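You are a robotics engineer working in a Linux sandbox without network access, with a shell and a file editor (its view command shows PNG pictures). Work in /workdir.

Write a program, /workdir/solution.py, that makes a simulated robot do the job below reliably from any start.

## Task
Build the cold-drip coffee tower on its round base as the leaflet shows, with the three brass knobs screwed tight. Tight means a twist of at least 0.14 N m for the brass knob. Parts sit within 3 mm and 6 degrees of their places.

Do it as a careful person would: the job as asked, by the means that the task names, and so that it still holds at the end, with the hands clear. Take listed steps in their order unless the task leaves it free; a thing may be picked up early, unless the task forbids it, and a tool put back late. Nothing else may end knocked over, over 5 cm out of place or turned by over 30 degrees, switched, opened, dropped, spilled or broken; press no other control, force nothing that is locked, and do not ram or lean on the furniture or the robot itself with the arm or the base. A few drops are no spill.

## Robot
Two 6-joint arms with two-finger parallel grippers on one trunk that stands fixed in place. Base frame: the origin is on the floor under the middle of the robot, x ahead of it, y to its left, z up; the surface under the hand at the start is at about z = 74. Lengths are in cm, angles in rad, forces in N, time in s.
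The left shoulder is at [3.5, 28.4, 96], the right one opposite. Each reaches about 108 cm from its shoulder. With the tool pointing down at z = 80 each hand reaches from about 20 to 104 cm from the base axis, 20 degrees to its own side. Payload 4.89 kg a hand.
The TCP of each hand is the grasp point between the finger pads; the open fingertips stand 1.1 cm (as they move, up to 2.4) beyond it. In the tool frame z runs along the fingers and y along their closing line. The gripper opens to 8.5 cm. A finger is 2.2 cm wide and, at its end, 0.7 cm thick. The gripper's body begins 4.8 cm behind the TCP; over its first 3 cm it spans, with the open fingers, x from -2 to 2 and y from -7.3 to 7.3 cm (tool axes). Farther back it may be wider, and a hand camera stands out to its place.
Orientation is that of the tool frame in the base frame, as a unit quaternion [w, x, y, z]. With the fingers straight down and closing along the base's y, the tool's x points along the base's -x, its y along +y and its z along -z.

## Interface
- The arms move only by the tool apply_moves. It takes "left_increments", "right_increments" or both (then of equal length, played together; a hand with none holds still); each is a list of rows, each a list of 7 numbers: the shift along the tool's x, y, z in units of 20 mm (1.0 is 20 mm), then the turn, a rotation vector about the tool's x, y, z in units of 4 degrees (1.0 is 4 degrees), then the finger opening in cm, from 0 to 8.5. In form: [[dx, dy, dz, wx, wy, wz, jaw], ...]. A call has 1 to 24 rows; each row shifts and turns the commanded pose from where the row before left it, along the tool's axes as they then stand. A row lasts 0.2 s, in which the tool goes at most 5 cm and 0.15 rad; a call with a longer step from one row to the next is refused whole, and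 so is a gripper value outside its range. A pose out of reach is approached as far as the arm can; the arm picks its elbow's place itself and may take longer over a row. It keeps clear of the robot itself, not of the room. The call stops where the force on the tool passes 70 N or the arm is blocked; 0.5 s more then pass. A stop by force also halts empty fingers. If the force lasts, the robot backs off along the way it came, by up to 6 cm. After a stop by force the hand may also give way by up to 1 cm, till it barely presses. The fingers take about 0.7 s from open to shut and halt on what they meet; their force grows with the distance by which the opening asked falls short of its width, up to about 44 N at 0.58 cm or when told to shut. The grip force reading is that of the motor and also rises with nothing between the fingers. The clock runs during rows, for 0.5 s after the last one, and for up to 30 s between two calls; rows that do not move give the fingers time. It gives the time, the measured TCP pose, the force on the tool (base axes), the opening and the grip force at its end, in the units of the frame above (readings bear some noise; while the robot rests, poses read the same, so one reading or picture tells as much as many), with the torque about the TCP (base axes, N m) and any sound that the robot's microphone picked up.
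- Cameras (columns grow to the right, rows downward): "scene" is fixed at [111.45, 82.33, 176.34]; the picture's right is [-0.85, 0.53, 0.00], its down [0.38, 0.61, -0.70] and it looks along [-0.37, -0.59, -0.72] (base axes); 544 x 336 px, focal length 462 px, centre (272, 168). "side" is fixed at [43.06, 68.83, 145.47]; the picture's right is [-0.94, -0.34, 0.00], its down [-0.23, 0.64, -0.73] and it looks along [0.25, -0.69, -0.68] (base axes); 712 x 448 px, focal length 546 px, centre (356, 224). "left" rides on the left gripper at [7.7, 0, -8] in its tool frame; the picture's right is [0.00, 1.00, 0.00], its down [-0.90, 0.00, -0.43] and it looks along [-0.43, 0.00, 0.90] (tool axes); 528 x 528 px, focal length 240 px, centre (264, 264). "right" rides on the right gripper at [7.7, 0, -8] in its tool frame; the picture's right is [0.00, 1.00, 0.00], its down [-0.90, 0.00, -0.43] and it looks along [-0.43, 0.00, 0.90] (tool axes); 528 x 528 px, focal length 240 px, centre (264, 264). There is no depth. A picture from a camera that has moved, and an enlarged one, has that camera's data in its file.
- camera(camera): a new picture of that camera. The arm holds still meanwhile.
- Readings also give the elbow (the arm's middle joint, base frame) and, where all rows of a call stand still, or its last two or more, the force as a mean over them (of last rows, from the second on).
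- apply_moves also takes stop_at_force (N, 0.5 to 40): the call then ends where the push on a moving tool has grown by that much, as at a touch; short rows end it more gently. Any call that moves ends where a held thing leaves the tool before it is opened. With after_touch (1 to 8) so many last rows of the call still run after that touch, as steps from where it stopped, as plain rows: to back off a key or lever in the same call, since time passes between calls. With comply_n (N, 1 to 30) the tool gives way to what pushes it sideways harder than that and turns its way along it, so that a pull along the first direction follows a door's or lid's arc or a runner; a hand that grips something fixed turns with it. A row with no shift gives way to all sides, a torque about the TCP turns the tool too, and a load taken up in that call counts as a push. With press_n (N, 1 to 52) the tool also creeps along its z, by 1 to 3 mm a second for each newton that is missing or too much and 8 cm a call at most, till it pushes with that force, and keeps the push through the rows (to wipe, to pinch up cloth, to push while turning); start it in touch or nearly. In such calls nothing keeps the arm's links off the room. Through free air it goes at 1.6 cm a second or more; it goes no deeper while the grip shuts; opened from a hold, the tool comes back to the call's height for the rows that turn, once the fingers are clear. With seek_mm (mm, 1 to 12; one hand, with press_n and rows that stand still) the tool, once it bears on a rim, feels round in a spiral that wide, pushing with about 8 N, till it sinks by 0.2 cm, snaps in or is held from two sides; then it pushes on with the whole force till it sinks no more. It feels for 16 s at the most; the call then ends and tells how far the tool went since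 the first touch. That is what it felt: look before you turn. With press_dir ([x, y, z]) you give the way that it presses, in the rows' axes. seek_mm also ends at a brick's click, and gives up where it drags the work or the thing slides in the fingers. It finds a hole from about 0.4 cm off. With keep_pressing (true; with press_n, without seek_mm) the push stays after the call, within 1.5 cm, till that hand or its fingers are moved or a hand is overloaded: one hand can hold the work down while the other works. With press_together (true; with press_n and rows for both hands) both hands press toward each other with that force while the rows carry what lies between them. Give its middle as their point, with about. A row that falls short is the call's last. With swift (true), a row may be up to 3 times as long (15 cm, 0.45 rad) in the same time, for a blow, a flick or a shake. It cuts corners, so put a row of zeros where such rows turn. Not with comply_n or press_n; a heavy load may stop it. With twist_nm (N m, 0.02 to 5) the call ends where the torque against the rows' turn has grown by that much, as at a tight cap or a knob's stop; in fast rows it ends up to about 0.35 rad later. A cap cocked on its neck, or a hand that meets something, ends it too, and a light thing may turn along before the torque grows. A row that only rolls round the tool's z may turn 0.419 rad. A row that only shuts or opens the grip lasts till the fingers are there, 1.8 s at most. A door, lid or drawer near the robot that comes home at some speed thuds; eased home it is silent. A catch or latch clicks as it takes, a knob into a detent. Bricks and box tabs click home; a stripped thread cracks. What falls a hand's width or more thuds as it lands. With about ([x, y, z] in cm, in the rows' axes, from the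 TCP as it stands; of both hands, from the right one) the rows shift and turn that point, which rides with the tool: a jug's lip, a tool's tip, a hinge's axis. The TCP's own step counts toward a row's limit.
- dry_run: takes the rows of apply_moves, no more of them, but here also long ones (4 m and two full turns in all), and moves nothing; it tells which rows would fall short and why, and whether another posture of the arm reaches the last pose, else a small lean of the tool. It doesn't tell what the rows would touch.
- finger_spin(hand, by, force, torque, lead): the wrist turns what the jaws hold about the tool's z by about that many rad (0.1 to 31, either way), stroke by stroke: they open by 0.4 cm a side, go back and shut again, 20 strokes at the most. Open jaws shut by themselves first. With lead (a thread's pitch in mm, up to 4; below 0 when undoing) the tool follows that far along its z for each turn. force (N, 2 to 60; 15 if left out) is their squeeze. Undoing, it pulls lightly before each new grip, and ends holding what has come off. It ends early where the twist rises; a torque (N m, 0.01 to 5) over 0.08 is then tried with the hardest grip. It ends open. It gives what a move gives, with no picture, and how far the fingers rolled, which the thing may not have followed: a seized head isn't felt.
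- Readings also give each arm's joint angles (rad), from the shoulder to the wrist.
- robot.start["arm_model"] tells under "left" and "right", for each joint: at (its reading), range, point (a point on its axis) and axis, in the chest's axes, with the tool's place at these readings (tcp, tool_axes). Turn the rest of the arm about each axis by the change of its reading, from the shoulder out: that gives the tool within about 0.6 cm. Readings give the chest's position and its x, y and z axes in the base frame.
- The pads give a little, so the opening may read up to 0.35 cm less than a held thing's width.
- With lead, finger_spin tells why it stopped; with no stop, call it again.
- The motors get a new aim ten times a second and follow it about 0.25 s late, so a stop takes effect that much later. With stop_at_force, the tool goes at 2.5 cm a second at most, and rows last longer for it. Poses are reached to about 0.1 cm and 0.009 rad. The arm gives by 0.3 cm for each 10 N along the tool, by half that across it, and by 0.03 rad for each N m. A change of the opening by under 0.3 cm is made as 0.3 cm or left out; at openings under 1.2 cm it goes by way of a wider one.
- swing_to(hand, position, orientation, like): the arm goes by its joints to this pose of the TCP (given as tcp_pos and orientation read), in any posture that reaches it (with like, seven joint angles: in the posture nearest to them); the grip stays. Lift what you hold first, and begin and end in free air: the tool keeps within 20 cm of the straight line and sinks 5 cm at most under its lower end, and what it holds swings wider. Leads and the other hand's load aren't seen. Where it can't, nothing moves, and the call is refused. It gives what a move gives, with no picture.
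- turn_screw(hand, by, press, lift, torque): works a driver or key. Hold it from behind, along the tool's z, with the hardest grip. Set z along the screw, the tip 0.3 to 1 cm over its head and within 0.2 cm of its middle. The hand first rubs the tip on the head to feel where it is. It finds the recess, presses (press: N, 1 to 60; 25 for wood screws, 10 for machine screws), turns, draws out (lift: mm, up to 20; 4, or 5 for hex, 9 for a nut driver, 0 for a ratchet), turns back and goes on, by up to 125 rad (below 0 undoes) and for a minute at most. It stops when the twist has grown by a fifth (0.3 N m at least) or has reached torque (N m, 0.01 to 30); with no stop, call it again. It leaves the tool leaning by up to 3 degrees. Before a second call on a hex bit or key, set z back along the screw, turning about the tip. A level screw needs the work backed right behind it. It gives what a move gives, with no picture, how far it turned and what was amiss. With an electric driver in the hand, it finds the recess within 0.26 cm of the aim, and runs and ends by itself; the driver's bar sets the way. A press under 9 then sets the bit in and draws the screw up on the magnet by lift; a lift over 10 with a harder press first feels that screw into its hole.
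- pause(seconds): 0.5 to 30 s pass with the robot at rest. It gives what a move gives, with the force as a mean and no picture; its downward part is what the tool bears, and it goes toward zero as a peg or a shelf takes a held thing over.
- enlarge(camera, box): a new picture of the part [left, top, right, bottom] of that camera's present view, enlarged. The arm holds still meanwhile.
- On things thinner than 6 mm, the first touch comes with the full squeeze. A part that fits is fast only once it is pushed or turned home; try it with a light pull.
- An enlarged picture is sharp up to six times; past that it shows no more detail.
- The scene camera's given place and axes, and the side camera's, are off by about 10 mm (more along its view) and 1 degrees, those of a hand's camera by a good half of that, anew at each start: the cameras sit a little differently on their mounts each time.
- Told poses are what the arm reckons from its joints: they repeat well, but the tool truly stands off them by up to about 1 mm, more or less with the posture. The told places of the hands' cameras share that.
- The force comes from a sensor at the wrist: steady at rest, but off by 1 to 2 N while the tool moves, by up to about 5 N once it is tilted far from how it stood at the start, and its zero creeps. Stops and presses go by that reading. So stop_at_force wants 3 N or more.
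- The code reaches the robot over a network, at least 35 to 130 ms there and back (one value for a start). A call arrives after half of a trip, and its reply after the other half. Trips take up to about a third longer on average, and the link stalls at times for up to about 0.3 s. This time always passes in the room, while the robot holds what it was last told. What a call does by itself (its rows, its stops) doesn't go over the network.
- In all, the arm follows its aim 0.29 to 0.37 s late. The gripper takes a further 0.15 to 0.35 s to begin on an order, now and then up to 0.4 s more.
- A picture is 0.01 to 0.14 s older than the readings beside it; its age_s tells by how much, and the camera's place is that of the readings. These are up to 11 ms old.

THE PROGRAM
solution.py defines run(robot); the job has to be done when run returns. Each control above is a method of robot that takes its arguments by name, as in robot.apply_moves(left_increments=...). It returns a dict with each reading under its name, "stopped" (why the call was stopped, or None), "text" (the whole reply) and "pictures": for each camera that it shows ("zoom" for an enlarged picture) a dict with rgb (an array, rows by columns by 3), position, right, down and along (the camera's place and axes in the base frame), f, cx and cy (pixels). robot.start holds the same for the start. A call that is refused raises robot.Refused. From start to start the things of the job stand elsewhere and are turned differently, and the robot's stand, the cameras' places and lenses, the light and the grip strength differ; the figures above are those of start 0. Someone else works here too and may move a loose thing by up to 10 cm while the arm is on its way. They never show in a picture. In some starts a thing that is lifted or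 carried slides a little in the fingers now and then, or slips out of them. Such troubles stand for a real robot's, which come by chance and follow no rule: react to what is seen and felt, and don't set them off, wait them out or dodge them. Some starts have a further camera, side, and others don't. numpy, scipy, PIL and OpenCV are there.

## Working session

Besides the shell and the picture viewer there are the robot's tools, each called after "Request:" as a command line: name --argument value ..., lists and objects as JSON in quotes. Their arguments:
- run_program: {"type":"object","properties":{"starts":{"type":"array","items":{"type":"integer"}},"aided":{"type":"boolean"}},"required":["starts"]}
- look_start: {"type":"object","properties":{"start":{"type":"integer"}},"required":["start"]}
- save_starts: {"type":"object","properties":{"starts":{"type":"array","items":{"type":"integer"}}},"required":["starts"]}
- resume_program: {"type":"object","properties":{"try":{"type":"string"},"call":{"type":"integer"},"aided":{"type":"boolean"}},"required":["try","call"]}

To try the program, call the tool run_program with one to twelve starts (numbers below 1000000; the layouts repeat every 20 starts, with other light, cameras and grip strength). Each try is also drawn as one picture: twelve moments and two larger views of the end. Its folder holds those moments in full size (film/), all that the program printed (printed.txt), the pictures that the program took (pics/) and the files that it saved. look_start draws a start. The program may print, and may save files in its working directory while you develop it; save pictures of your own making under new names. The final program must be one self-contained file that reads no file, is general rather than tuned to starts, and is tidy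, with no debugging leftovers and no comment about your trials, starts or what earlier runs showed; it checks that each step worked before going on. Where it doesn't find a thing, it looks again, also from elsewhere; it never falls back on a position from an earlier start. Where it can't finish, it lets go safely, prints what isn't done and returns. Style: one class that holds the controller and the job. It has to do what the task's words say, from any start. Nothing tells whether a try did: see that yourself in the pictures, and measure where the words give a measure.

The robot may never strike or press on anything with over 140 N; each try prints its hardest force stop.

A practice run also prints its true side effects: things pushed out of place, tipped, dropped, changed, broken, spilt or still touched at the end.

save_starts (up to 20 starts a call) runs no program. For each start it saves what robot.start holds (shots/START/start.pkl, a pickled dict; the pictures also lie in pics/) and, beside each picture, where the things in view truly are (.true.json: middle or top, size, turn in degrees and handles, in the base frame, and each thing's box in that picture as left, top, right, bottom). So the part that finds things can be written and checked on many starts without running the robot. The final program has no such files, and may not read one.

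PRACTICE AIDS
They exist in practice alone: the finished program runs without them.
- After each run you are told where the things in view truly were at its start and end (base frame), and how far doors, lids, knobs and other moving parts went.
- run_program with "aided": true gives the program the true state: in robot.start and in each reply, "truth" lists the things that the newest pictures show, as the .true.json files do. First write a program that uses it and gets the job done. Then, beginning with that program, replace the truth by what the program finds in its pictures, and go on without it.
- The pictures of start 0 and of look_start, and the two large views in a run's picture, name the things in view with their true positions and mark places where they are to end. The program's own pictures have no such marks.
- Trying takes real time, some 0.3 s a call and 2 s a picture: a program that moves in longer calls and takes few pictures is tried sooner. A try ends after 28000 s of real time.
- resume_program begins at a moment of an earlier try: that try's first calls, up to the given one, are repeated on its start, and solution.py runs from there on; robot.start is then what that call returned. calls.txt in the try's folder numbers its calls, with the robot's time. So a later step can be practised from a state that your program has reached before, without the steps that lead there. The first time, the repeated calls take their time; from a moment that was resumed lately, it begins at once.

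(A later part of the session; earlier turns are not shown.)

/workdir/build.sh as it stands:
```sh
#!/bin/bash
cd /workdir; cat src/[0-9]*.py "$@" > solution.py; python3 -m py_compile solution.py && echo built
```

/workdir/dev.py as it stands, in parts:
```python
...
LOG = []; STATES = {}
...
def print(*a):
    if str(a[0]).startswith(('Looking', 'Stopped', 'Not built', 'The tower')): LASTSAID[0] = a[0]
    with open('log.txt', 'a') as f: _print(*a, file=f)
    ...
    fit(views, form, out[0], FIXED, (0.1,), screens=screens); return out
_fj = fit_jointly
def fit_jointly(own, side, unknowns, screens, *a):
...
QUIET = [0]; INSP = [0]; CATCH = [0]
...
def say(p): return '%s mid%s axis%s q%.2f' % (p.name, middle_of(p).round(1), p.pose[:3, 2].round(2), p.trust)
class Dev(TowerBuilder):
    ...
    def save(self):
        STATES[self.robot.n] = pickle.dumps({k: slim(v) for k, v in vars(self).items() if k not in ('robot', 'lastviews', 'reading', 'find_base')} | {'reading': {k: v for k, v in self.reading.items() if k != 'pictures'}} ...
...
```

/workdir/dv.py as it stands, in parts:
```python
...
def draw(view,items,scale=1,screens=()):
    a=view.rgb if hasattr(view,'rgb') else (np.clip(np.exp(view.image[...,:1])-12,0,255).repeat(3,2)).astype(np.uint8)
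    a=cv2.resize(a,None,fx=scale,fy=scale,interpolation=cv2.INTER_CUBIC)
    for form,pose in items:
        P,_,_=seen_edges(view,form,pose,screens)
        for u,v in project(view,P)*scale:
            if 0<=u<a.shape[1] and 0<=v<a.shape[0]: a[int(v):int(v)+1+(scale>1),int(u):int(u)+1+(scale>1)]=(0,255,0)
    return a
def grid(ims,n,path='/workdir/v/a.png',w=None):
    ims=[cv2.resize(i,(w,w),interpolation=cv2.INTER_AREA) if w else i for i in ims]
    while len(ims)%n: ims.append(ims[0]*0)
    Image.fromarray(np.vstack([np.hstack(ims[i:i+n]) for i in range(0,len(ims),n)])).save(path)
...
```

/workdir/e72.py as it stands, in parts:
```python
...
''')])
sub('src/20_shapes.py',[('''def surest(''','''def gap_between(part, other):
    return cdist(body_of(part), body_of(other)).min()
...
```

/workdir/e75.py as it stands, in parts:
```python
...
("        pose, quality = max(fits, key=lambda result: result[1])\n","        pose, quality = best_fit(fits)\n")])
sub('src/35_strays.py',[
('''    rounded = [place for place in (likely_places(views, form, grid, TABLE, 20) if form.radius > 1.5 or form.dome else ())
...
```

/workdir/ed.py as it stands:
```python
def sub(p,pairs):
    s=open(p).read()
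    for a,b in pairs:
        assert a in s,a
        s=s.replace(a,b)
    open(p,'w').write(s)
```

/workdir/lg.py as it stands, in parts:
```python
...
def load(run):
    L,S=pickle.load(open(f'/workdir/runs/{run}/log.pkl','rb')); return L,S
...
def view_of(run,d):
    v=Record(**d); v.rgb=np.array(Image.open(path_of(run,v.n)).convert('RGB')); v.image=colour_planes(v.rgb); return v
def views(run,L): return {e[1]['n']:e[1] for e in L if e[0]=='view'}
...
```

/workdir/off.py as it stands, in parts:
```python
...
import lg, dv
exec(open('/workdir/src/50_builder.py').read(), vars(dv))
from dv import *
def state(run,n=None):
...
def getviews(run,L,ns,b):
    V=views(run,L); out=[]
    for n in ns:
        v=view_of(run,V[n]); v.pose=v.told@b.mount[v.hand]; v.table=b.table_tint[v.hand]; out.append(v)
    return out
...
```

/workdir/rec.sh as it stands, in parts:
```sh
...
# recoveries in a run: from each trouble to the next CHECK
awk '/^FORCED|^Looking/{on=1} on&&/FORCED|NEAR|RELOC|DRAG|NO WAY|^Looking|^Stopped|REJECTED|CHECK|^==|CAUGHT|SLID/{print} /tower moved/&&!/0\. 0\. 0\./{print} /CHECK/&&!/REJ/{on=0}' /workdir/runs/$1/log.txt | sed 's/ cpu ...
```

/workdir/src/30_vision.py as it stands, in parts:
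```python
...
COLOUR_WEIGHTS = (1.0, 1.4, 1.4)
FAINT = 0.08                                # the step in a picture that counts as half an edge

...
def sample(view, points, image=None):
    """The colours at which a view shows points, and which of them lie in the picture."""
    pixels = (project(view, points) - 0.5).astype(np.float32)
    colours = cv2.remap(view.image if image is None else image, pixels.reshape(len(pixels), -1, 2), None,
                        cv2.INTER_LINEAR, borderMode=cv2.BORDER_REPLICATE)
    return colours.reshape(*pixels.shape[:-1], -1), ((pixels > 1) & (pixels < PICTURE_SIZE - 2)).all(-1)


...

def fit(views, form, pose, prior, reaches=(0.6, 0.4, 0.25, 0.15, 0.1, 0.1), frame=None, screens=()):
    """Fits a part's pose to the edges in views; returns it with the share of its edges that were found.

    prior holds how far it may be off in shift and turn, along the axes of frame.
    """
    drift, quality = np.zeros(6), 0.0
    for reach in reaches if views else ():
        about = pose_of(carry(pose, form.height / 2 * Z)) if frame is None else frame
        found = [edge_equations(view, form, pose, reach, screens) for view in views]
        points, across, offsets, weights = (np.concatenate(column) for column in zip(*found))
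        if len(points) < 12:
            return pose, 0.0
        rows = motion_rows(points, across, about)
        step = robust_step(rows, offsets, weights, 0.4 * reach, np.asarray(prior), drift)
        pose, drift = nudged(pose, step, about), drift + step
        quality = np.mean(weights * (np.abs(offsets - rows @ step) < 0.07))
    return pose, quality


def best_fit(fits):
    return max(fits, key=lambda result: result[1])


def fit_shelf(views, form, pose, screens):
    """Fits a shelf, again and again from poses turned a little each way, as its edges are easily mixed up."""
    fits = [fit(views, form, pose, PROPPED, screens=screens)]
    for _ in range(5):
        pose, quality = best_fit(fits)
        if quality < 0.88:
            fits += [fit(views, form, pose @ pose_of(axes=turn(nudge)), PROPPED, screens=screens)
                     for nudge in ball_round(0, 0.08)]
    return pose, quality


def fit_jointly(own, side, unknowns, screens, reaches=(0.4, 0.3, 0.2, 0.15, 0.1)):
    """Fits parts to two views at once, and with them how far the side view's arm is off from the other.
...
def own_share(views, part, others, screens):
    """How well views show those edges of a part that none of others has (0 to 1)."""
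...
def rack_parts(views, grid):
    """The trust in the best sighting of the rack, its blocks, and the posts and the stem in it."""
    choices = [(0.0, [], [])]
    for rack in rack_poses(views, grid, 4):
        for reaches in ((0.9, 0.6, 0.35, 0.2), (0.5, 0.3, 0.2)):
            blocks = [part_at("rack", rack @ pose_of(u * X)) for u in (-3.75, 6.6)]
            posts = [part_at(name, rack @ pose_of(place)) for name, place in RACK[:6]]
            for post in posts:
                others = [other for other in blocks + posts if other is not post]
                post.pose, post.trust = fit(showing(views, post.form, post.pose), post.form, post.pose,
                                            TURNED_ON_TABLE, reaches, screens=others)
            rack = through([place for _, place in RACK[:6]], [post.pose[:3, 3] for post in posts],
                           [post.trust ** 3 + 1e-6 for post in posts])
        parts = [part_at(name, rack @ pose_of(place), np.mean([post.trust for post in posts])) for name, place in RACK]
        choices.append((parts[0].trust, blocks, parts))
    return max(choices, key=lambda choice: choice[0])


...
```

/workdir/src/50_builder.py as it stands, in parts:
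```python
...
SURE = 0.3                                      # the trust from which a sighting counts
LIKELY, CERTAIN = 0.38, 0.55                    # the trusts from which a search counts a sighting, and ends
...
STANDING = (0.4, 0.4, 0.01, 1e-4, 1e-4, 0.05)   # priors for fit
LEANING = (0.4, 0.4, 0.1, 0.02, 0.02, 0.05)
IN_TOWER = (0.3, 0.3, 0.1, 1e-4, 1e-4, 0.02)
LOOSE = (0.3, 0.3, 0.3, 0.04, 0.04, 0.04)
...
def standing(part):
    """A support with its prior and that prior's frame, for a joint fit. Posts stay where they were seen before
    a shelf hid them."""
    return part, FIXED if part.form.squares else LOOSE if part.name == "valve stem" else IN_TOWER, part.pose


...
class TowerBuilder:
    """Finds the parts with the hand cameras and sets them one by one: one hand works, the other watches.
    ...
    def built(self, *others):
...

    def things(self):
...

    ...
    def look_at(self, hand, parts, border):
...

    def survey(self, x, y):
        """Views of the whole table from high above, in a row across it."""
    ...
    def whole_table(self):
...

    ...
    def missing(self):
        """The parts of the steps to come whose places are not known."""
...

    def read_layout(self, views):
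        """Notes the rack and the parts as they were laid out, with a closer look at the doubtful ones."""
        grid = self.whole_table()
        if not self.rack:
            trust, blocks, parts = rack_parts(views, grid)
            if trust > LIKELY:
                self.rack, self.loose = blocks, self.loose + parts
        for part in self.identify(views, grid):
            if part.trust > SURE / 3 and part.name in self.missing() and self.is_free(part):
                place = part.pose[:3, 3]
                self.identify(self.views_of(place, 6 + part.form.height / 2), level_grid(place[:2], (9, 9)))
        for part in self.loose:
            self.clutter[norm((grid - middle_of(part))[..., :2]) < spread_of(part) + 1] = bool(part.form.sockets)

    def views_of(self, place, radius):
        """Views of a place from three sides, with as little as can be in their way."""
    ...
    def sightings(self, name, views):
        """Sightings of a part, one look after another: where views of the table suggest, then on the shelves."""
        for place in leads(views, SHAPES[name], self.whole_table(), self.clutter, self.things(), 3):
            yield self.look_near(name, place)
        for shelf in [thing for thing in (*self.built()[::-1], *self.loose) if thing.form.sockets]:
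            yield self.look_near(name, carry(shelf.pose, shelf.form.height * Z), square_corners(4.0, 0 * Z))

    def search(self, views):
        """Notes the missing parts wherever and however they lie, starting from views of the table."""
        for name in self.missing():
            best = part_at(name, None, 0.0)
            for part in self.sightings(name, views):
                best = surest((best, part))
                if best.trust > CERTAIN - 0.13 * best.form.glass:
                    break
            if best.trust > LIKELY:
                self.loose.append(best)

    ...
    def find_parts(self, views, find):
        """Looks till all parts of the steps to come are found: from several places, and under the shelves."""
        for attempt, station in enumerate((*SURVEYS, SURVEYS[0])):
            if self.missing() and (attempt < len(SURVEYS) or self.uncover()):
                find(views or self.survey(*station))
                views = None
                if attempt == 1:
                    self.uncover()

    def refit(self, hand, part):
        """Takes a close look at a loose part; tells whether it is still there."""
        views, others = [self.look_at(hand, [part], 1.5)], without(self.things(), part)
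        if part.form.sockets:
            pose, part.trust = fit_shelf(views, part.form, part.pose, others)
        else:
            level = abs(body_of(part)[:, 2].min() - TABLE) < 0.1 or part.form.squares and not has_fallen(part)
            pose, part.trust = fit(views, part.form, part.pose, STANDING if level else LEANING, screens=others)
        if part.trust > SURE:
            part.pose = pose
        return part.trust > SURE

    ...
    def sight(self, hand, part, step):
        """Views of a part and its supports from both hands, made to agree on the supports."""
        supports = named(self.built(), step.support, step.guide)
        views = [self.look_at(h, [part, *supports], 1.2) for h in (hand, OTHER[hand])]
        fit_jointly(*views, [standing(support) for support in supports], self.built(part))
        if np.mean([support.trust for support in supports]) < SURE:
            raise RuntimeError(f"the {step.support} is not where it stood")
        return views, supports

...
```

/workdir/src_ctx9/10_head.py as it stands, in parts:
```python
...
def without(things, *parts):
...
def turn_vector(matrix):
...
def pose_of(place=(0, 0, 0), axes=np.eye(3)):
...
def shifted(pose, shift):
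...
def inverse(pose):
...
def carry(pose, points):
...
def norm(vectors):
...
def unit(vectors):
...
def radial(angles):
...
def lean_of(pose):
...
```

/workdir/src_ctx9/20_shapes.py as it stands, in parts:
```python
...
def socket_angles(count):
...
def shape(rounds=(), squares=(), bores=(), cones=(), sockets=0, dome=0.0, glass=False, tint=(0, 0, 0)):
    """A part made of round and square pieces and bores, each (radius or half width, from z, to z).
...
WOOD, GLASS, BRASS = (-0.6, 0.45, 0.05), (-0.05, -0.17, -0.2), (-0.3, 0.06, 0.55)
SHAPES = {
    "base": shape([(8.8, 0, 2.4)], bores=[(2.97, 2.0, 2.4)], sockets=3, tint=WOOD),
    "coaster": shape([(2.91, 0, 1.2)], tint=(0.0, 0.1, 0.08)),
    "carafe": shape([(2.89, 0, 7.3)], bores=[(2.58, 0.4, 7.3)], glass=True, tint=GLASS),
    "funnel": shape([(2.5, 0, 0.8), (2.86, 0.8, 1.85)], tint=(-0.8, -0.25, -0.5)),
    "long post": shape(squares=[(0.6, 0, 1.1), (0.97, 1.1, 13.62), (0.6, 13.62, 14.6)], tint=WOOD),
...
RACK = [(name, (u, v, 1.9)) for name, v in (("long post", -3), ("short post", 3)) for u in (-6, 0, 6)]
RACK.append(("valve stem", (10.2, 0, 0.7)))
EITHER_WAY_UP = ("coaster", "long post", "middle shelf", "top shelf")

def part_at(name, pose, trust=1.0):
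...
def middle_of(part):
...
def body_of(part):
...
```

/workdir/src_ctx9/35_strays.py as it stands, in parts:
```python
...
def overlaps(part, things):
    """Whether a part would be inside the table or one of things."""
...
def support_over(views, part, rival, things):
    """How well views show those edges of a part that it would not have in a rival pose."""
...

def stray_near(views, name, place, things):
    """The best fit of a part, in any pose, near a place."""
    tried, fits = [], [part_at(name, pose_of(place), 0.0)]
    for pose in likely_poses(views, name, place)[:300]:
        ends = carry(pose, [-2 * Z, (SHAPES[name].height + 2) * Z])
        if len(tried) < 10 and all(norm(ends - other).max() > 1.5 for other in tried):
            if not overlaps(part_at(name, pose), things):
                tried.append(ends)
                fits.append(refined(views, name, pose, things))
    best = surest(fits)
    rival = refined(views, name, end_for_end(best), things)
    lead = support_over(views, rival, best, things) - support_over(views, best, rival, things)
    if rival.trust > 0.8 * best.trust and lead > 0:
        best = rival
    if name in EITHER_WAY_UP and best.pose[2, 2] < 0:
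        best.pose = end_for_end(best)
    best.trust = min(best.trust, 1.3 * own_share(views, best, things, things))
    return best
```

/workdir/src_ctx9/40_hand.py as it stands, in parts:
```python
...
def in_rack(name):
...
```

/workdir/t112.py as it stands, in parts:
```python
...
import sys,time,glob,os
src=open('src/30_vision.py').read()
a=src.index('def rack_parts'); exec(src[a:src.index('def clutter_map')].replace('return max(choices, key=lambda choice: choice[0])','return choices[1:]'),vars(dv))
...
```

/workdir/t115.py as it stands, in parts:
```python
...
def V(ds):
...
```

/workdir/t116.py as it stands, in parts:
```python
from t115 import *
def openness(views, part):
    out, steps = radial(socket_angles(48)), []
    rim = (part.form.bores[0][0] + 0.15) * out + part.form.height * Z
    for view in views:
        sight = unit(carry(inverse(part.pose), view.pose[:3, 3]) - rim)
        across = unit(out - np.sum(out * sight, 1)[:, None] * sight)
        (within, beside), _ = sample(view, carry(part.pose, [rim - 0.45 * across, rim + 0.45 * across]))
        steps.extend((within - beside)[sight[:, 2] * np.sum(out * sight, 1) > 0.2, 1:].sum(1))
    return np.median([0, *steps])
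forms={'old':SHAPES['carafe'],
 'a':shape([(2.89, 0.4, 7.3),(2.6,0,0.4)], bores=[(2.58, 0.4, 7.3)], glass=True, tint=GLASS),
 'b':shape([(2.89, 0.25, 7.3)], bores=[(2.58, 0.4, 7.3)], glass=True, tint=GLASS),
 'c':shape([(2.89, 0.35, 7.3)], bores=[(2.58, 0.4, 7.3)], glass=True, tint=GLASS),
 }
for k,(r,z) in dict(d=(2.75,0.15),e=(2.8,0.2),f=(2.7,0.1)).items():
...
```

```bash
cd /workdir && cat > e_a.py <<'E'
from ed import sub
sub('src/20_shapes.py',[('shape([(2.89, 0, 7.3)]','shape([(2.89, 0.2, 7.3)]')])
sub('src/30_vision.py',[
('''def fit(views, form, pose, prior, reaches=(0.6, 0.4, 0.25, 0.15, 0.1, 0.1), frame=None, screens=()):''',
'''def fit(views, form, pose, prior, reaches=REACHES, frame=None, screens=()):'''),
('''FAINT = 0.08  ''','''REACHES = (0.6, 0.4, 0.25, 0.15, 0.1, 0.1)  # how far from a part's edges a fit looks, round after round
FAINT = 0.08  '''),
('''def fit_shelf(''','''def fit_sideways(view, form, pose, prior, reaches, screens):
    """The best of the fits from a pose and from either side of it, as one flank is easily taken for another."""
    aside = 1.2 * reaches[0] * view.pose[:3, 0] * (1, 1, 0)
    return best_fit(fit([view], form, shifted(pose, way * aside), prior, reaches, None, screens) for way in (0, -1, 1))


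def fit_shelf('''),
('''            blocks = [part_at("rack", rack @ pose_of(u * X)) for u in (-3.75, 6.6)]''',
 '''            blocks = [part_at("rack", rack @ pose_of(u * X)) for u in RACK_BLOCKS]'''),
])
sub('src/20_shapes.py',[('''EITHER_WAY_UP =''','''RACK_BLOCKS = (-3.75, 6.6)      # where along the rack the two blocks lie that stand for its body
EITHER_WAY_UP =''')])
sub('src/35_strays.py',[
('''def stray_near(''','''def openness(views, part):
    """How much less tinted views show a glass part in its mouth than next to it, where they look through two walls."""
    out, steps = radial(socket_angles(48)), [0.0]
    rim = (part.form.bores[0][0] + 0.15) * out + part.form.height * Z
    for view in views:
        sight = unit(carry(inverse(part.pose), view.pose[:3, 3]) - rim)
        facing = np.sum(out * sight, 1)
        across = 0.45 * unit(out - facing[:, None] * sight)
        within, beside = sample(view, carry(part.pose, [rim - across, rim + across]))[0]
        steps.extend((within - beside)[facing * sight[:, 2] > 0.2, 1:].sum(1))
    return np.median(steps)


def stray_near('''),
('''    lead = support_over(views, rival, best, things) - support_over(views, best, rival, things)
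    if rival.trust > 0.8 * best.trust and lead > 0:
        best = rival
''','''    if best.form.glass:
        lead = openness(views, rival) - openness(views, best)
    else:
        lead = support_over(views, rival, best, things) - support_over(views, best, rival, things)
    if rival.trust > (0.7 if best.form.glass else 0.8) * best.trust and lead > 0:
        best.pose = rival.pose
'''),
])
sub('src/50_builder.py',[
('''    def read_layout(self, views):''','''    def read_layout(self, views, least):'''),
('''            if trust > LIKELY:
                self.rack''','''            if trust > least:
                self.rack'''),
('''        """Sightings of a part, one look after another: where views of the table suggest, then on the shelves."""
''','''        """Sightings of a part, one look after another: in the rack, where views of the table suggest, on shelves."""
        if in_rack(name) and self.rack:
            rack = self.rack[0].pose @ pose_of(-RACK_BLOCKS[0] * X)
            close = self.views_of(carry(rack, 5 * Z), 13.0)
            for pose in [rack @ pose_of(place) for kind, place in RACK if kind == name]:
                part = part_at(name, *fit(close, SHAPES[name], pose, LEANING, screens=self.things()))
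                if not overlaps(part_at(name, pose), self.loose):
                    yield part
'''),
('''    def search(self, views):
        """Notes the missing parts wherever and however they lie, starting from views of the table."""''',
'''    def search(self, views, least):
        """Notes the missing parts wherever and however they lie, starting from views of the table."""'''),
('''            if best.trust > LIKELY:
                self.loose.append(best)''','''            if best.trust > least:
                self.loose.append(best)'''),
('''        """Looks till all parts of the steps to come are found: from several places, and under the shelves."""''',
'''        """Looks till all parts of the steps to come are found: from several places, and under the shelves.

        find takes views of the table and the least trust that is to count, which is less for the last looks.
        """'''),
('''find(views or self.survey(*station))''','''find(views or self.survey(*station), LIKELY if attempt < 2 else SURE)'''),
('''        views, others = [self.look_at(hand, [part], 1.5)], without(self.things(), part)
        if part.form.sockets:
            pose, part.trust = fit_shelf(views, part.form, part.pose, others)''','''        view, others = self.look_at(hand, [part], 1.5), without(self.things(), part)
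        if part.form.sockets:
            pose, part.trust = fit_shelf([view], part.form, part.pose, others)'''),
('''fit(views, part.form, part.pose, STANDING if level else LEANING, screens=others)''','''fit_sideways(view, part, STANDING if level else LEANING, REACHES, others)'''),
('''        fit_jointly(*views, [standing(support) for support in supports], self.built(part))
''','''        for glass in [support for support in supports if support.form.glass]:
            glass.pose = fit_sideways(views[0], glass, IN_TOWER, REACHES[2:5], without(self.built(part), glass))[0]
        fit_jointly(*views, [standing(support) for support in supports], self.built(part))
'''),
])
sub('src/30_vision.py',[('''def fit_sideways(view, form, pose, prior, reaches, screens):
    """The best of the fits from a pose and from either side of it, as one flank is easily taken for another."""
    aside = 1.2 * reaches[0] * view.pose[:3, 0] * (1, 1, 0)
    return best_fit(fit([view], form, shifted(pose, way * aside), prior, reaches, None, screens) for way in (0, -1, 1))
''','''def fit_sideways(view, part, prior, reaches, screens):
    """The best of the fits from a part's pose and from either side, as one flank is easily taken for another."""
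    poses = [shifted(part.pose, way * reaches[0] * view.pose[:3, 0] * (1, 1, 0)) for way in (0, -1.2, 1.2)]
    return best_fit(fit([view], part.form, pose, prior, reaches, screens=screens) for pose in poses)
''')])
sub('dev.py',[('''    def search(self, views):
        print('  SEARCH', [v.n for v in views], self.missing()); self.save(); TowerBuilder.search(self, views)''','''    def search(self, views, least):
        print('  SEARCH', [v.n for v in views], self.missing()); self.save(); before = list(self.loose)
        if time.time() - T0 > LIMIT: raise SystemError('last')
        TowerBuilder.search(self, views, least); print('  FOUND', [say(p) for p in without(self.loose, *before)])'''),
('''_fj = fit_jointly''','''_fw = fit_sideways
def fit_sideways(view, part, prior, reaches, screens):
    QUIET[0] += 1; out = _fw(view, part, prior, reaches, screens); QUIET[0] -= 1
    if reaches is REACHES:
        LOG.append(('fit', [dict((x, y) for x, y in vars(view).items() if x != 'image')], part.name, part.pose, out, prior, (), None, [(t.name, t.pose) for t in screens]))
    if reaches is REACHES or norm((out[0] - part.pose)[:2, 3]) > 0.2:
        print('      fit %s [%d] q%.2f d%s r%s' % (part.name, view.n, out[1], (out[0] - part.pose)[:3, 3] * 10, np.degrees(turn_vector(out[0] @ inverse(part.pose))).round(1)))
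    return out
_fj = fit_jointly''')])
E
python3 e_a.py; sed -i 's/NEAR|RELOC/NEAR|FOUND|RELOC/' rec.sh; cat > t118.py <<'E'
from t115 import *
for run,n,ds,name,pose,th in C:
    vs=V(ds); p=part_at(name,pose); place=np.append(middle_of(p)[:2],body_of(p)[:,2].min())
    q=stray_near(vs,name,place,[part_at(*t) for t in th])
    print(run,n,say(q),'agree %.2f'%(q.pose[:3,2]@pose[:3,2]),flush=True)
E
cat > t119.py <<'E'
from off import *
import sys
for run in sys.argv[1:]:
  L,S=load(run)
  for e in L:
    if e[0]=='fit' and len(e[1])==1 and e[5] is not None and 'shelf' not in e[2] and not e[6]:
        v=view_of(run,e[1][0]); pose,q=fit_sideways(v,part_at(e[2],e[3]),e[5],REACHES,[part_at(*x) for x in e[8]])
        d=(pose-e[4][0])[:3,3]
        if norm(d)>0.05 or q<0.45: print(run,v.n,e[2],'%.2f -> %.2f'%(e[4][1],q),d.round(2),flush=True)
  load.cache_clear()
E
(python3 t118.py > /tmp/a.txt & python3 t119.py 029_start4{11,17,20,21,22,24,25} 027_start4{08,12,15} > /tmp/b.txt; wait); cat /tmp/a.txt /tmp/b.txt
```

```text
023_start302 146 carafe mid[51.5  6.1 77.6] axis[-0. -0.  1.] q0.67 agree 1.00
023_start302 192 carafe mid[61.9  9.1 80. ] axis[-0.01 -0.    1.  ] q0.72 agree 1.00
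024_start310 89 carafe mid[ 63.  -26.6  76.9] axis[-0. -1. -0.] q0.46 agree 1.00
024_start310 115 carafe mid[ 85.7 -52.7  77.6] axis[-0.  0.  1.] q0.73 agree 1.00
025_start316 103 carafe mid[ 74.7 -15.7  77.6] axis[-0.  0.  1.] q0.60 agree 1.00
027_start408 289 carafe mid[ 71.2 -20.7  77.7] axis[-0. -0.  1.] q0.65 agree 1.00
027_start409 109 carafe mid[61.1 -5.  77.7] axis[-0. -0.  1.] q0.66 agree 1.00
029_start409 168 carafe mid[74.6 -5.1 76.9] axis[ 0.94  0.35 -0.  ] q0.40 agree 1.00
029_start409 203 carafe mid[ 63.9 -14.1  77.6] axis[ 0.  0. -1.] q0.44 agree 1.00
023_start301 368 brew cylinder mid[ 56.  -25.1  77. ] axis[-0.19 -0.96  0.18] q0.44 agree 1.00
023_start301 431 brew cylinder mid[ 48.6 -55.4  78.3] axis[ 0. -0.  1.] q0.62 agree 1.00
025_start318 241 brew cylinder mid[ 69.3 -14.7  77.6] axis[-0.34 -0.88 -0.33] q0.53 agree 1.00
025_start316 380 brew cylinder mid[57.3 13.9 78.3] axis[ 0. -0.  1.] q0.54 agree 1.00
023_start304 756 flask mid[ 76.3 -21.1  76.9] axis[ 0.7  -0.71 -0.  ] q0.52 agree 1.00
023_start304 784 flask mid[ 77.  -38.5  76.9] axis[0.26 0.97 0.  ] q0.48 agree 1.00
023_start304 810 flask mid[ 70.  -14.4  79. ] axis[0. 0. 1.] q0.58 agree 1.00
029_start417 868 flask mid[ 59.  -50.3  79. ] axis[ 0. -0.  1.] q0.57 agree 1.00
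029_start411 157 funnel 0.01 -> 0.02 [ 0.22 -0.68 -0.  ]
029_start417 837 flask 0.04 -> 0.05 [0.18 0.91 0.  ]
029_start420 904 valve stem 0.26 -> 0.38 [-0.02  0.8  -0.01]
029_start421 371 long post 0.24 -> 0.24 [0. 0. 0.]
029_start424 144 funnel 0.02 -> 0.02 [-0.28 -0.68  0.  ]
029_start425 490 knob 0.01 -> 0.01 [-0.24  0.67 -0.  ]
027_start408 267 carafe 0.05 -> 0.05 [0.02 0.02 0.  ]
027_start412 564 flask 0.10 -> 0.10 [0.01 0.81 0.  ]
```

```bash
cd /workdir && python3 - <<'E'
from off import *
run='029_start420'
L,S=load(run)
e=[e for e in L if e[0]=='fit' and e[1] and e[1][0]['n']==904][0]
print(e[5],e[3].round(2),[ (t[0],t[1][:3,3].round(1)) for t in e[8] if t[0]=='rack'])
v=view_of(run,e[1][0]); scr=[part_at(*x) for x in e[8]]; ims=[draw(v,[(SHAPES[e[2]],e[3])],1,scr)]
for way in (0,-1.2,1.2):
    pose,q=fit([v],SHAPES[e[2]],shifted(e[3],way*.6*v.pose[:3,0]*(1,1,0)),e[5],screens=scr); print(q,(pose-e[3])[:3,3].round(2),pose[:3,2].round(3))
    ims.append(draw(v,[(SHAPES[e[2]],pose)],1,scr))
grid([i[::-1,::-1] for i in ims],4)
E
```

```text
(0.4, 0.4, 0.1, 0.02, 0.02, 0.05) [[ 0.38 -0.93  0.   63.96]
 [ 0.93  0.38  0.   32.59]
 [ 0.    0.    1.   74.7 ]
 [ 0.    0.    0.    1.  ]] [('rack', array([58.7, 19.7, 74. ])), ('rack', array([62.6, 29.3, 74. ]))]
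0.2561174682748809 [-0.03 -0.23  0.  ] [0. 0. 1.]
0.1728447149223912 [-0.05 -0.47  0.  ] [0. 0. 1.]
0.38297837863238343 [-0.05  0.57 -0.01] [-0.    0.01  1.  ]
```

View /workdir/v/a.png

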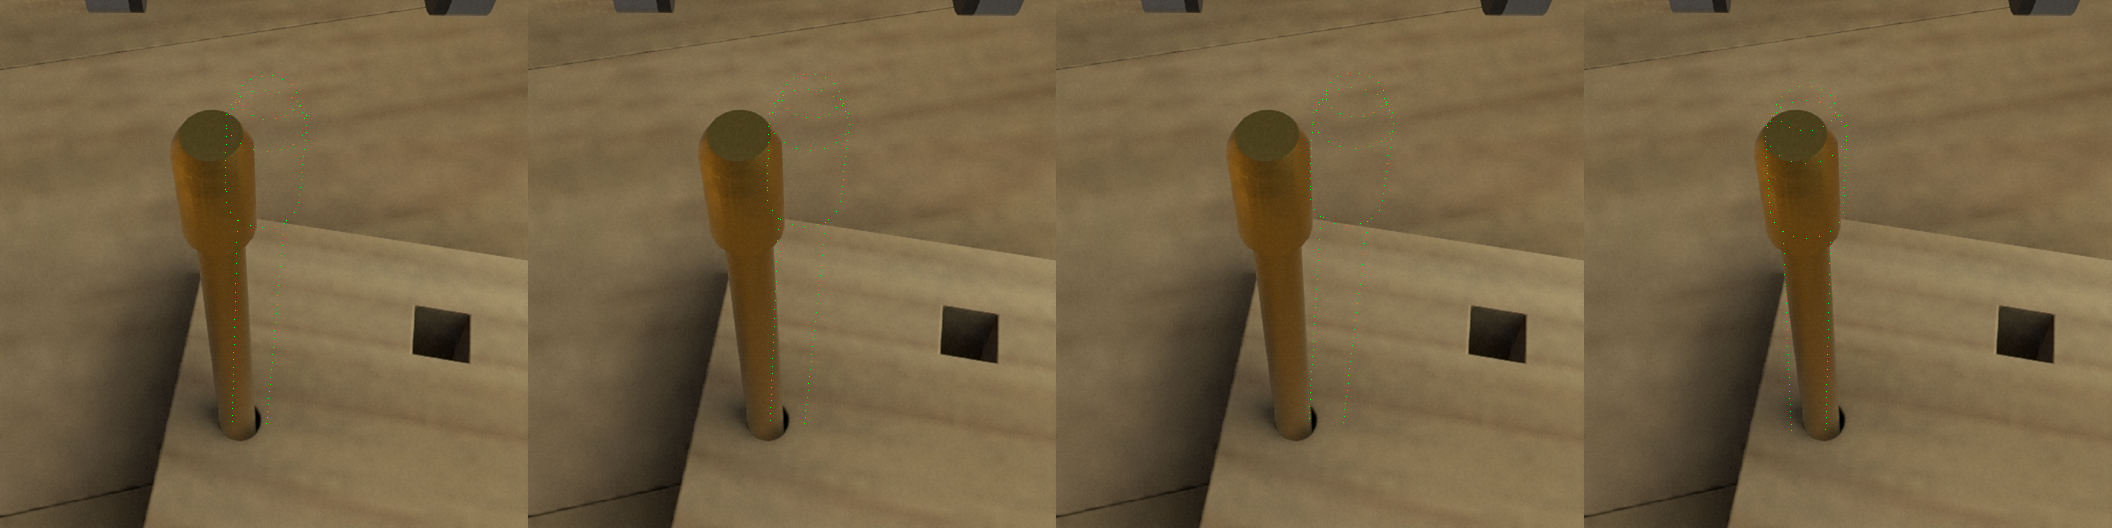

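```bash
cd /workdir && cat > t120.py <<'E'
from off import *
import sys
for run in sys.argv[1:]:
  L,S=load(run)
  for e in L:
    if e[0]=='fit' and len(e[1])==1 and e[5] is not None and e[2]=='valve stem':
        v=view_of(run,e[1][0]); scr=[part_at(*x) for x in e[8]]; s=''
        for pr in (LEANING,(0.4,0.4,0.1,0.04,0.04,0.05),(0.4,0.4,0.1,0.08,0.08,0.05)):
            p=part_at(e[2],e[3]@pose_of(0.3*X))
            for k in range(2):
                p.pose,q=fit_sideways(v,p,pr,REACHES,scr); s+=' %.2f'%q
            s+=' hole%s top%s |'%tuple(carry(inverse(e[3])@p.pose,z*Z)[:2].round(2) for z in (1.2,13))
        print(run[-3:],'%.2f'%e[4][1],s,flush=True); break
  load.cache_clear()
E
python3 t120.py 029_start4{20,11,17,22,24,25} 027_start4{08,12,15}
```

```text
420 0.26  0.38 0.45 hole[0.71 0.32] top[0.69 0.36] | 0.52 0.64 hole[0.21 0.11] top[0.78 0.3 ] | 0.63 0.84 hole[ 0.27 -0.15] top[0.67 0.78] |
411 0.82  0.82 0.80 hole[ 0.2  -0.04] top[-0.12  0.11] | 0.81 0.79 hole[ 0.16 -0.18] top[-0.12  0.12] | 0.79 0.80 hole[ 0.13 -0.3 ] top[-0.11  0.14] |
417 0.80  0.79 0.80 hole[0.22 0.01] top[-0.15  0.04] | 0.80 0.80 hole[ 0.23 -0.1 ] top[-0.16  0.05] | 0.79 0.79 hole[ 0.24 -0.21] top[-0.16  0.07] |
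422 0.81  0.81 0.83 hole[ 0.18 -0.11] top[-0.17 -0.04] | 0.82 0.83 hole[ 0.18 -0.12] top[-0.17 -0.04] | 0.83 0.84 hole[ 0.17 -0.19] top[-0.17 -0.03] |
424 0.80  0.80 0.82 hole[ 0.15 -0.07] top[-0.18 -0.01] | 0.82 0.82 hole[ 0.15 -0.06] top[-0.18 -0.01] | 0.82 0.82 hole[ 0.15 -0.06] top[-0.18 -0.01] |
425 0.81  0.81 0.81 hole[ 0.17 -0.08] top[-0.16  0.01] | 0.81 0.81 hole[ 0.16 -0.1 ] top[-0.16  0.01] | 0.81 0.81 hole[ 0.16 -0.11] top[-0.16  0.02] |
408 0.85  0.84 0.86 hole[ 0.01 -0.24] top[-0.18 -0.09] | 0.85 0.86 hole[-0.01 -0.29] top[-0.18 -0.08] | 0.86 0.86 hole[-0.06 -0.36] top[-0.17 -0.07] |
412 0.77  0.78 0.79 hole[0.25 0.18] top[-0.12  0.19] | 0.80 0.85 hole[ 0.28 -0.05] top[-0.13  0.26] | 0.85 0.85 hole[ 0.31 -0.36] top[-0.13  0.3 ] |
415 0.77  0.73 0.75 hole[0.13 0.16] top[-0.21  0.05] | 0.74 0.84 hole[0.22 0.  ] top[-0.25  0.12] | 0.84 0.84 hole[ 0.4  -0.35] top[-0.27  0.17] |
```

```bash
cd /workdir && cat > e_a.py <<'E'
from ed import sub
sub('src/20_shapes.py',[('(10.2, 0, 0.7)','(10.4, 0, 0.7)')])
sub('src/50_builder.py',[('LEANING = (0.4, 0.4, 0.1, 0.02, 0.02, 0.05)','LEANING = (0.4, 0.4, 0.1, 0.06, 0.06, 0.05)')])
sub('src/30_vision.py',[('''    return best_fit(fit([view], part.form, pose, prior, reaches, screens=screens) for pose in poses)
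''','''    fits = [fit([view], part.form, pose, prior, reaches, screens=screens) for pose in poses]
    return best_fit([*fits, fit([view], part.form, best_fit(fits)[0], prior, reaches, screens=screens)])
''')])
E
python3 e_a.py; sed -i 's/part_at(e\[2\],e\[3\]),e\[5\],REACHES/part_at(e[2],e[3]),LEANING if e[5][3]>0.01 else e[5],REACHES/' t119.py
cat > t121.py <<'E'
from off import *
import sys
old=shape([(2.89, 0, 7.3)], bores=[(2.58, 0.4, 7.3)], glass=True, tint=GLASS)
for run in sys.argv[1:]:
  L,S=load(run)
  for i,e in enumerate(L):
    if e[0]=='fit' and e[2]=='carafe' and e[5]==LOOSE:
        s=''
        for f in (old,SHAPES['carafe']):
            vs=[view_of(run,v) for v in e[1]]; p=part_at('carafe',e[3]); p.form=f; b=part_at('base',L[i+1][3]); scr=[part_at(*x) for x in e[8] if x[0]!='base']+[b,p]
            fit_jointly(*vs,[(p,LOOSE,pose_of(middle_of(p))),standing(b)],scr)
            s+=' q%.2f own%.2f %s lean %.1f |'%(p.trust,own_share(vs,p,scr[:-1],scr[:-1]),((p.pose-b.pose)[:3,3]-3.2*Z).round(2),np.degrees(lean_of(p.pose)))
        print(run[-3:],s,flush=True)
  load.cache_clear()
E
(python3 t121.py 029_start4{11,17,18,20,22,24} > /tmp/a.txt & python3 t119.py 029_start4{11,17,20,21,22,24,25} 027_start4{08,12,15} > /tmp/b.txt; wait); cat /tmp/a.txt /tmp/b.txt
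```

```text
411  q0.79 own0.72 [-0.06 -0.02  0.09] lean 0.5 | q0.70 own0.68 [-0.08 -0.02  0.08] lean 0.6 |
411  q0.73 own0.61 [-0.02 -0.    0.04] lean 0.3 | q0.57 own0.46 [0.03 0.14 0.17] lean 0.3 |
411  q0.63 own0.50 [-0.03  0.03  0.07] lean 0.7 | q0.62 own0.55 [ 0.08 -0.03  0.07] lean 0.4 |
417  q0.78 own0.75 [-0.02 -0.06  0.09] lean 0.4 | q0.75 own0.72 [-0.05 -0.01  0.1 ] lean 0.7 |
417  q0.66 own0.43 [ 0.1  -0.04  0.08] lean 0.4 | q0.63 own0.44 [ 0.11 -0.    0.08] lean 0.3 |
418  q0.85 own0.79 [-0.01  0.03  0.06] lean 0.4 | q0.78 own0.69 [-0.05 -0.    0.07] lean 0.8 |
418  q0.74 own0.65 [0.03 0.   0.08] lean 0.5 | q0.70 own0.63 [0.02 0.12 0.09] lean 0.2 |
420  q0.80 own0.72 [-0.    0.01  0.1 ] lean 0.5 | q0.74 own0.68 [0.05 0.09 0.08] lean 0.2 |
420  q0.70 own0.55 [ 0.09 -0.06  0.07] lean 0.9 | q0.63 own0.49 [0.12 0.07 0.07] lean 0.2 |
422  q0.80 own0.74 [-0.02  0.03  0.09] lean 0.4 | q0.75 own0.70 [-0.05  0.06  0.1 ] lean 0.5 |
422  q0.78 own0.56 [0.05 0.04 0.07] lean 0.1 | q0.72 own0.60 [0.04 0.13 0.08] lean 0.5 |
424  q0.83 own0.76 [-0.04 -0.05  0.05] lean 0.5 | q0.76 own0.74 [-0.1  -0.03  0.05] lean 0.3 |
424  q0.75 own0.64 [-0.02 -0.02  0.03] lean 0.4 | q0.72 own0.64 [-0.05  0.03  0.04] lean 0.2 |
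424  q0.77 own0.61 [-0.01 -0.    0.05] lean 0.7 | q0.74 own0.71 [-0.02  0.05  0.05] lean 0.7 |
029_start411 157 funnel 0.01 -> 0.02 [ 0.22 -0.68 -0.  ]
029_start411 782 valve stem 0.82 -> 0.80 [ 0.31 -0.01  0.01]
029_start411 785 valve stem 0.87 -> 0.88 [ 0.24 -0.02  0.01]
029_start417 837 flask 0.04 -> 0.05 [0.36 0.78 0.  ]
029_start417 908 valve stem 0.80 -> 0.80 [0.15 0.02 0.01]
029_start417 911 valve stem 0.84 -> 0.87 [ 0.35 -0.   -0.  ]
029_start420 904 valve stem 0.26 -> 0.85 [ 0.19  0.37 -0.  ]
029_start421 371 long post 0.24 -> 0.24 [0. 0. 0.]
029_start422 887 valve stem 0.81 -> 0.84 [0.1  0.04 0.  ]
029_start422 890 valve stem 0.87 -> 0.87 [0.16 0.02 0.01]
029_start424 144 funnel 0.02 -> 0.02 [-0.28 -0.68  0.  ]
029_start424 769 valve stem 0.86 -> 0.85 [0.13 0.02 0.01]
029_start425 490 knob 0.01 -> 0.01 [-0.24  0.66 -0.  ]
029_start425 819 valve stem 0.85 -> 0.84 [ 0.18 -0.02  0.01]
027_start408 267 carafe 0.05 -> 0.05 [ 0.01  0.02 -0.  ]
027_start408 945 valve stem 0.85 -> 0.86 [0.1  0.01 0.  ]
027_start408 948 valve stem 0.91 -> 0.92 [ 0.32 -0.07 -0.01]
027_start412 108 long post 0.87 -> 0.89 [-0.07  0.01 -0.  ]
027_start412 564 flask 0.10 -> 0.10 [-0.04  0.83  0.  ]
027_start412 615 valve stem 0.77 -> 0.86 [0.55 0.02 0.  ]
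027_start412 618 valve stem 0.79 -> 0.90 [ 0.5   0.01 -0.02]
027_start415 650 valve stem 0.77 -> 0.84 [0.37 0.08 0.  ]
027_start415 653 valve stem 0.82 -> 0.90 [ 0.59  0.05 -0.03]
```

```bash
cd /workdir && cat > e_a.py <<'E'
from ed import sub
sub('src/20_shapes.py',[('shape([(2.89, 0.2, 7.3)]','shape([(2.89, 0, 7.3)]')])
sub('src/50_builder.py',[('0.1, 0.06, 0.06, 0.05)','0.1, 0.05, 0.05, 0.05)')])
E
python3 e_a.py; cat > t122.py <<'E'
from off import *
run='029_start421'
b,L=state(run,98)
vs=getviews(run,L,[83,86,89,92,95,98],b); q,bl,ps=rack_parts(vs,b.whole_table())
rack = bl[0].pose @ pose_of(-RACK_BLOCKS[0] * X); print(q,rack[:3,3],(ps[1].pose@pose_of(3*Y))[:3,3])
N=[[v['n'] for v in e[1]] for e in L if e[0]=='fit' and e[5] is None and norm(e[6][:2]-rack[:2,3])<7]
for ns in (N[0],N[-1]):
    close=getviews(run,L,ns,b)
    for i,(name,place) in enumerate(RACK):
        print(ns,say(part_at(name,*fit(close,SHAPES[name],rack@pose_of(place),LEANING,screens=bl+without(ps,ps[i])))),overlaps(part_at(name,rack@pose_of(place)),ps),overlaps(part_at(name,rack@pose_of(place)),without(ps,ps[i])))
E
(python3 t122.py > /tmp/a.txt & python3 t118.py 2>&1 | head -9 > /tmp/b.txt; wait); cat /tmp/a.txt /tmp/b.txt; sed -n 1,150p src/40_hand.py
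```

```text
0.6053368824708532 [59.58 26.6  74.  ] [59.54 26.61 75.9 ]
[290, 294, 298] long post mid[61.2 20.1 83.2] axis[-0.  0.  1.] q0.87 True False
[290, 294, 298] long post mid[62.4 26.  83.2] axis[0.   0.01 1.  ] q0.90 True False
[290, 294, 298] long post mid[63.8 31.9 83.2] axis[ 0.01 -0.    1.  ] q0.92 True False
[290, 294, 298] short post mid[55.3 21.5 82.4] axis[0. 0. 1.] q0.88 True False
[290, 294, 298] short post mid[56.6 27.3 82.4] axis[0.   0.01 1.  ] q0.92 True False
[290, 294, 298] short post mid[57.9 33.2 82.4] axis[0.   0.01 1.  ] q0.86 True False
[290, 294, 298] valve stem mid[61.7 36.7 81.3] axis[-0.01 -0.03  1.  ] q0.69 True False
[1029, 1033, 1037] long post mid[61.4 19.9 83.2] axis[-0.    0.03  1.  ] q0.21 True False
[1029, 1033, 1037] long post mid[62.6 26.1 83.2] axis[-0.01 -0.03  1.  ] q0.19 True False
[1029, 1033, 1037] long post mid[63.8 31.9 83.2] axis[ 0.01 -0.    1.  ] q0.93 True False
[1029, 1033, 1037] short post mid[55.3 21.5 82.4] axis[0. 0. 1.] q0.89 True False
[1029, 1033, 1037] short post mid[56.5 27.3 82.4] axis[0. 0. 1.] q0.87 True False
[1029, 1033, 1037] short post mid[57.9 33.2 82.4] axis[0.   0.01 1.  ] q0.86 True False
[1029, 1033, 1037] valve stem mid[61.7 36.7 81.3] axis[ 0.   -0.02  1.  ] q0.78 True False
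023_start302 146 carafe mid[51.5  6.1 77.6] axis[-0. -0.  1.] q0.65 agree 1.00
023_start302 192 carafe mid[61.9  9.1 80. ] axis[-0. -0.  1.] q0.68 agree 1.00
024_start310 89 carafe mid[ 63.  -26.7  76.9] axis[ 0. -1. -0.] q0.44 agree 1.00
024_start310 115 carafe mid[ 85.7 -52.7  77.6] axis[-0.  0.  1.] q0.71 agree 1.00
025_start316 103 carafe mid[ 74.7 -15.7  77.6] axis[-0.  0.  1.] q0.57 agree 1.00
027_start408 289 carafe mid[ 71.2 -20.7  77.7] axis[-0.  0.  1.] q0.62 agree 1.00
027_start409 109 carafe mid[61.1 -5.  77.7] axis[ 0. -0.  1.] q0.65 agree 1.00
029_start409 168 carafe mid[74.7 -5.1 76.9] axis[ 0.94  0.35 -0.  ] q0.43 agree 1.00
029_start409 203 carafe mid[ 63.9 -14.1  77.7] axis[-0.  0. -1.] q0.37 agree 1.00


# ---------------------------------------------------------------- the arms

DOWN = np.diag([-1.0, 1.0, -1.0])   # the tool's axes with the fingers down and the camera toward the robot
SIDE = {"left": 1, "right": -1}
ARM_FOOT = {hand: np.array([6.0, 42.0 * SIDE[hand], 96.0]) for hand in HANDS}
UPPER_ARM, FOREARM, WRIST_OFFSET, WRIST_LINK, HAND_LENGTH = 42.5, 39.2, 13.3, 10.0, 24.2
WIDE_OPEN = 8.5


def tip_length(gap):
    """How far the fingertips stand beyond the TCP at an opening."""
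    return np.sqrt(5.75 ** 2 - (gap / 2 - 0.55) ** 2) - 3.3


def tool_axes(yaw, tilt):
    """The tool turned about the vertical, with its fingers tilted forward about their closing line."""
    return turn(Z * yaw) @ turn(-Y * tilt) @ DOWN


def heading(hand, place):
    return bearing(place - ARM_FOOT[hand])


def steering(hand, pose):
    """A tool pose as place, lean and yaw, with the yaw counted so that the wrist never passes its stop."""
    axes, ahead = pose[:3, :3] @ DOWN, heading(hand, pose[:3, 3])
    yaw = ahead + wrap(2 * np.arctan2(*Rotation.from_matrix(axes).as_quat()[2:]) - ahead)
    return np.array([*pose[:3, 3], *turn_vector(turn(-Z * yaw) @ axes)[:2], yaw])


def between(hand, start, end, step, eased=False):
    """The poses on the straight way from start to end, at most a step apart."""
    first, change = steering(hand, start), steering(hand, end) - steering(hand, start)
    steps = max(norm(change[:3]) / step, (norm(change[3:5]) + abs(change[5])) / 0.14, 1e-3)
    shares = np.linspace(0, 1, int(np.ceil(steps * (1.5 if eased else 1.0))) + 1)
    if eased:
        shares = shares ** 2 * (3 - 2 * shares)
    return [pose_of(v[:3], turn(Z * v[5]) @ turn([v[3], v[4], 0]) @ DOWN) for v in first + shares[:, None] * change]


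def detours(hand, ends):
    """Stops for a way between two poses: ever higher over them, then ever more aside and leaning as well."""
    lowest, chance = min(end[2, 3] for end in ends), np.random.default_rng(0)
    for stray, level in product(np.linspace(0, 1, 12), lowest + np.arange(0, 45, 3)):
        stops = []
        for end in ends:
            outward, (pull, aside, lean) = radial(heading(hand, end[:3, 3])), stray * chance.random(3)
            across = np.cross(outward, Z)
            shift = max(level - end[2, 3], 0) * Z - 12 * pull * outward + 24 * (aside - stray / 2) * across
            stops += [pose_of(end[:3, 3] + shift, turn(0.5 * lean * across) @ end[:3, :3])] if shift.any() else []
        yield stops


def low_ways(hand, start, middle):
    """Stops for a level way from a pose to the hand's own side of a tower with this middle, ever higher and wider."""
    spoke = (start[:3, 3] - middle) * (1, SIDE[hand], 0)
    first = wrap(bearing(spoke) - np.pi / 2) + np.pi / 2
    for rise, last, distance in product((0, 3, 6, 10), (min(first, 1.6), min(first, 2.1)), (18, 22, 26)):
        bend = middle + max(distance, (distance + norm(spoke)) / 2) * radial(SIDE[hand] * (first + last) / 2)
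        side = middle + distance * radial(SIDE[hand] * last)
        places = [start[:3, 3]] * (rise > 0) + [bend] * int(first - last > 0.9) + [side]
        yield [pose_of([*place[:2], start[2, 3] + rise], start[:3, :3]) for place in places]


def rows_through(poses, jaw):
    steps = [inverse(before) @ after for before, after in zip(poses, poses[1:])]
    return [[*(step[:3, 3] / 2).tolist(), *(np.degrees(turn_vector(step)) / 4).tolist(), jaw] for step in steps]


def arm_joints(hand, poses):
    """The joints from the wrist to the elbow for each tool pose, and the reach that the arm has to spare."""
    offset = SIDE[hand] * WRIST_OFFSET
    wrist = poses[:, :3, 3] - HAND_LENGTH * poses[:, :3, 2] - ARM_FOOT[hand]
    across = radial(bearing(wrist.T) + np.arcsin(np.clip(offset / norm(wrist[:, :2]), -1, 1)) + np.pi / 2)
    link = wrist - WRIST_LINK * unit(np.cross(poses[:, :3, 2], across))
    end = link + offset * across
    span = norm(end)[:, None]
    along = (UPPER_ARM ** 2 - FOREARM ** 2 + span ** 2) / (2 * span)
    elbow = along * unit(end) + np.sqrt(np.maximum(UPPER_ARM ** 2 - along ** 2, 0)) * np.cross(unit(end), across)
    return ARM_FOOT[hand] + np.stack([wrist, link, end, elbow], 1), UPPER_ARM + FOREARM - span[:, 0]


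def spare_reach(hand, poses):
    return arm_joints(hand, np.reshape(poses, (-1, 4, 4)))[1]


def hand_balls(gap):
    """Balls (x, y, z, radius) that fill the gripper and its camera, in the tool's frame."""
    tip, knuckle = tip_length(gap), 4.3 + gap / WIDE_OPEN
    half = [(x, gap / 2 + 0.65, tip - z, 0.65) for x in (-0.45, 0.45) for z in (0.65, 1.6, 2.6, 3.6)]
    half += [(x, gap / 2 + 0.35, tip - 0.3, 0.3) for x in (-0.8, 0.8)]
    half += [(0, gap / 2 + 1.4, tip - 5.0, 1.6), (0, knuckle, -6.3, 2.0), (0, knuckle, -8.5, 2.0), (0, 1.5, -6.9, 2.1)]
    middle = [(8.15, 0, -9.4, 2.5), (4.8, 0, -11, 2.0), (-4.1, 0, -9.7, 2.2)]
    middle += [(0, 0, -z, 4.2) for z in (11, 15, 19.5, 24, 27)]
    return np.vstack([half, np.multiply(half, (1, -1, 1, 1)), middle])


def arm_balls(hand, poses, gap, load=()):
    """The middles (poses x balls x 3) and radii of balls that fill an arm; load holds points in the tool's frame."""
    poses = np.reshape(poses, (-1, 4, 4))
    balls = np.vstack([hand_balls(gap), *([*point, 0.2] for point in load)])
    middles = [balls[:, :3] @ poses[:, :3, :3].transpose(0, 2, 1) + poses[:, None, :3, 3]]
    joints = arm_joints(hand, poses)[0]
    for index, shares in enumerate(((0.5, 1.0, 1.3), (0.4, 0.8, 1.15), np.linspace(0.1, 1, 8))):
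        middles.append(joints[:, index, None] + np.array(shares)[:, None] * np.diff(joints, axis=1)[:, index, None])
    middles = np.hstack(middles)
    return middles, np.append(balls[:, 3], np.full(middles.shape[1] - len(balls), 4.8))


def clearance(middles, radii, things, other_arm):
    """For each pose of an arm, the least gap between its balls and things, the table or the other arm."""
    gaps = np.where(radii > 1, middles[..., 2] - TABLE, np.inf)
    for thing in things:
        near = norm(middles - thing.pose[:3, 3]) < thing.form.radius + thing.form.height + 10
        gaps[near] = np.minimum(gaps[near], -depth_in(thing.form, carry(inverse(thing.pose), middles[near])))
    large = other_arm[1] > 1
    apart = cdist(middles.reshape(-1, 3), other_arm[0][0, large]) - other_arm[1][large] - 3.0
    return (np.minimum(gaps, apart.min(1).reshape(gaps.shape)) - radii).min(1)


# ---------------------------------------------------------------- the leaflet

def hold(width, floor, depth, side=0.0):
    """A grip from above: how wide the part is there, how low on it a fingertip may reach, how far the tips
    reach past the middle of the grip, and how far that middle lies from the part's axis."""
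    return Record(width=width, floor=floor, depth=depth, side=side)


SHELF_HOLD = hold(5.87, 0.2, 0.6, side=5.01)    # one finger in the middle hole and one on the rim
HOLDS = {
    "coaster": hold(5.8, 0.42, 0.35), "carafe": hold(5.7, 4.6, 1.3), "funnel": hold(5.6, 0.95, 0.4),
    "long post": hold(2.0, 10.7, 1.5), "middle shelf": SHELF_HOLD, "brew cylinder": hold(4.55, 5.8, 1.3),
    "basket": hold(5.0, 4.8, 1.3), "shower disk": hold(5.0, 0.87, 0.36), "short post": hold(2.0, 8.0, 1.3),
    "top shelf": SHELF_HOLD, "knob": hold(2.06, 0.3, 0.5), "flask": hold(5.75, 7.3, 1.3),
    "valve stem": hold(1.2, 10.9, 1.1), "flask lid": hold(5.7, 0.92, 0.45),
}


def step_of(name, support, seat, catches, socket=None, home=0.25, guide=None, play=0.45):
    """A part goes with its foot at the height seat over its support's. On its way down it can catch at the
    heights catches over that seat, first on its guide if it has one. It is in when it is below the height home
    and no further aside than play."""
    return Record(name=name, support=support, seat=seat, catches=catches, socket=socket, home=home, guide=guide,
                  play=play)


STEPS = [Record(number=number, **vars(step)) for number, step in enumerate([
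    step_of("base", None, 0.0, []),
```

```bash
cd /workdir && ./build.sh dev.py && python3 -c "import ast;ast.parse(open('solution.py').read())" && awk 'length>120' src/*.py
```

```text
built
```

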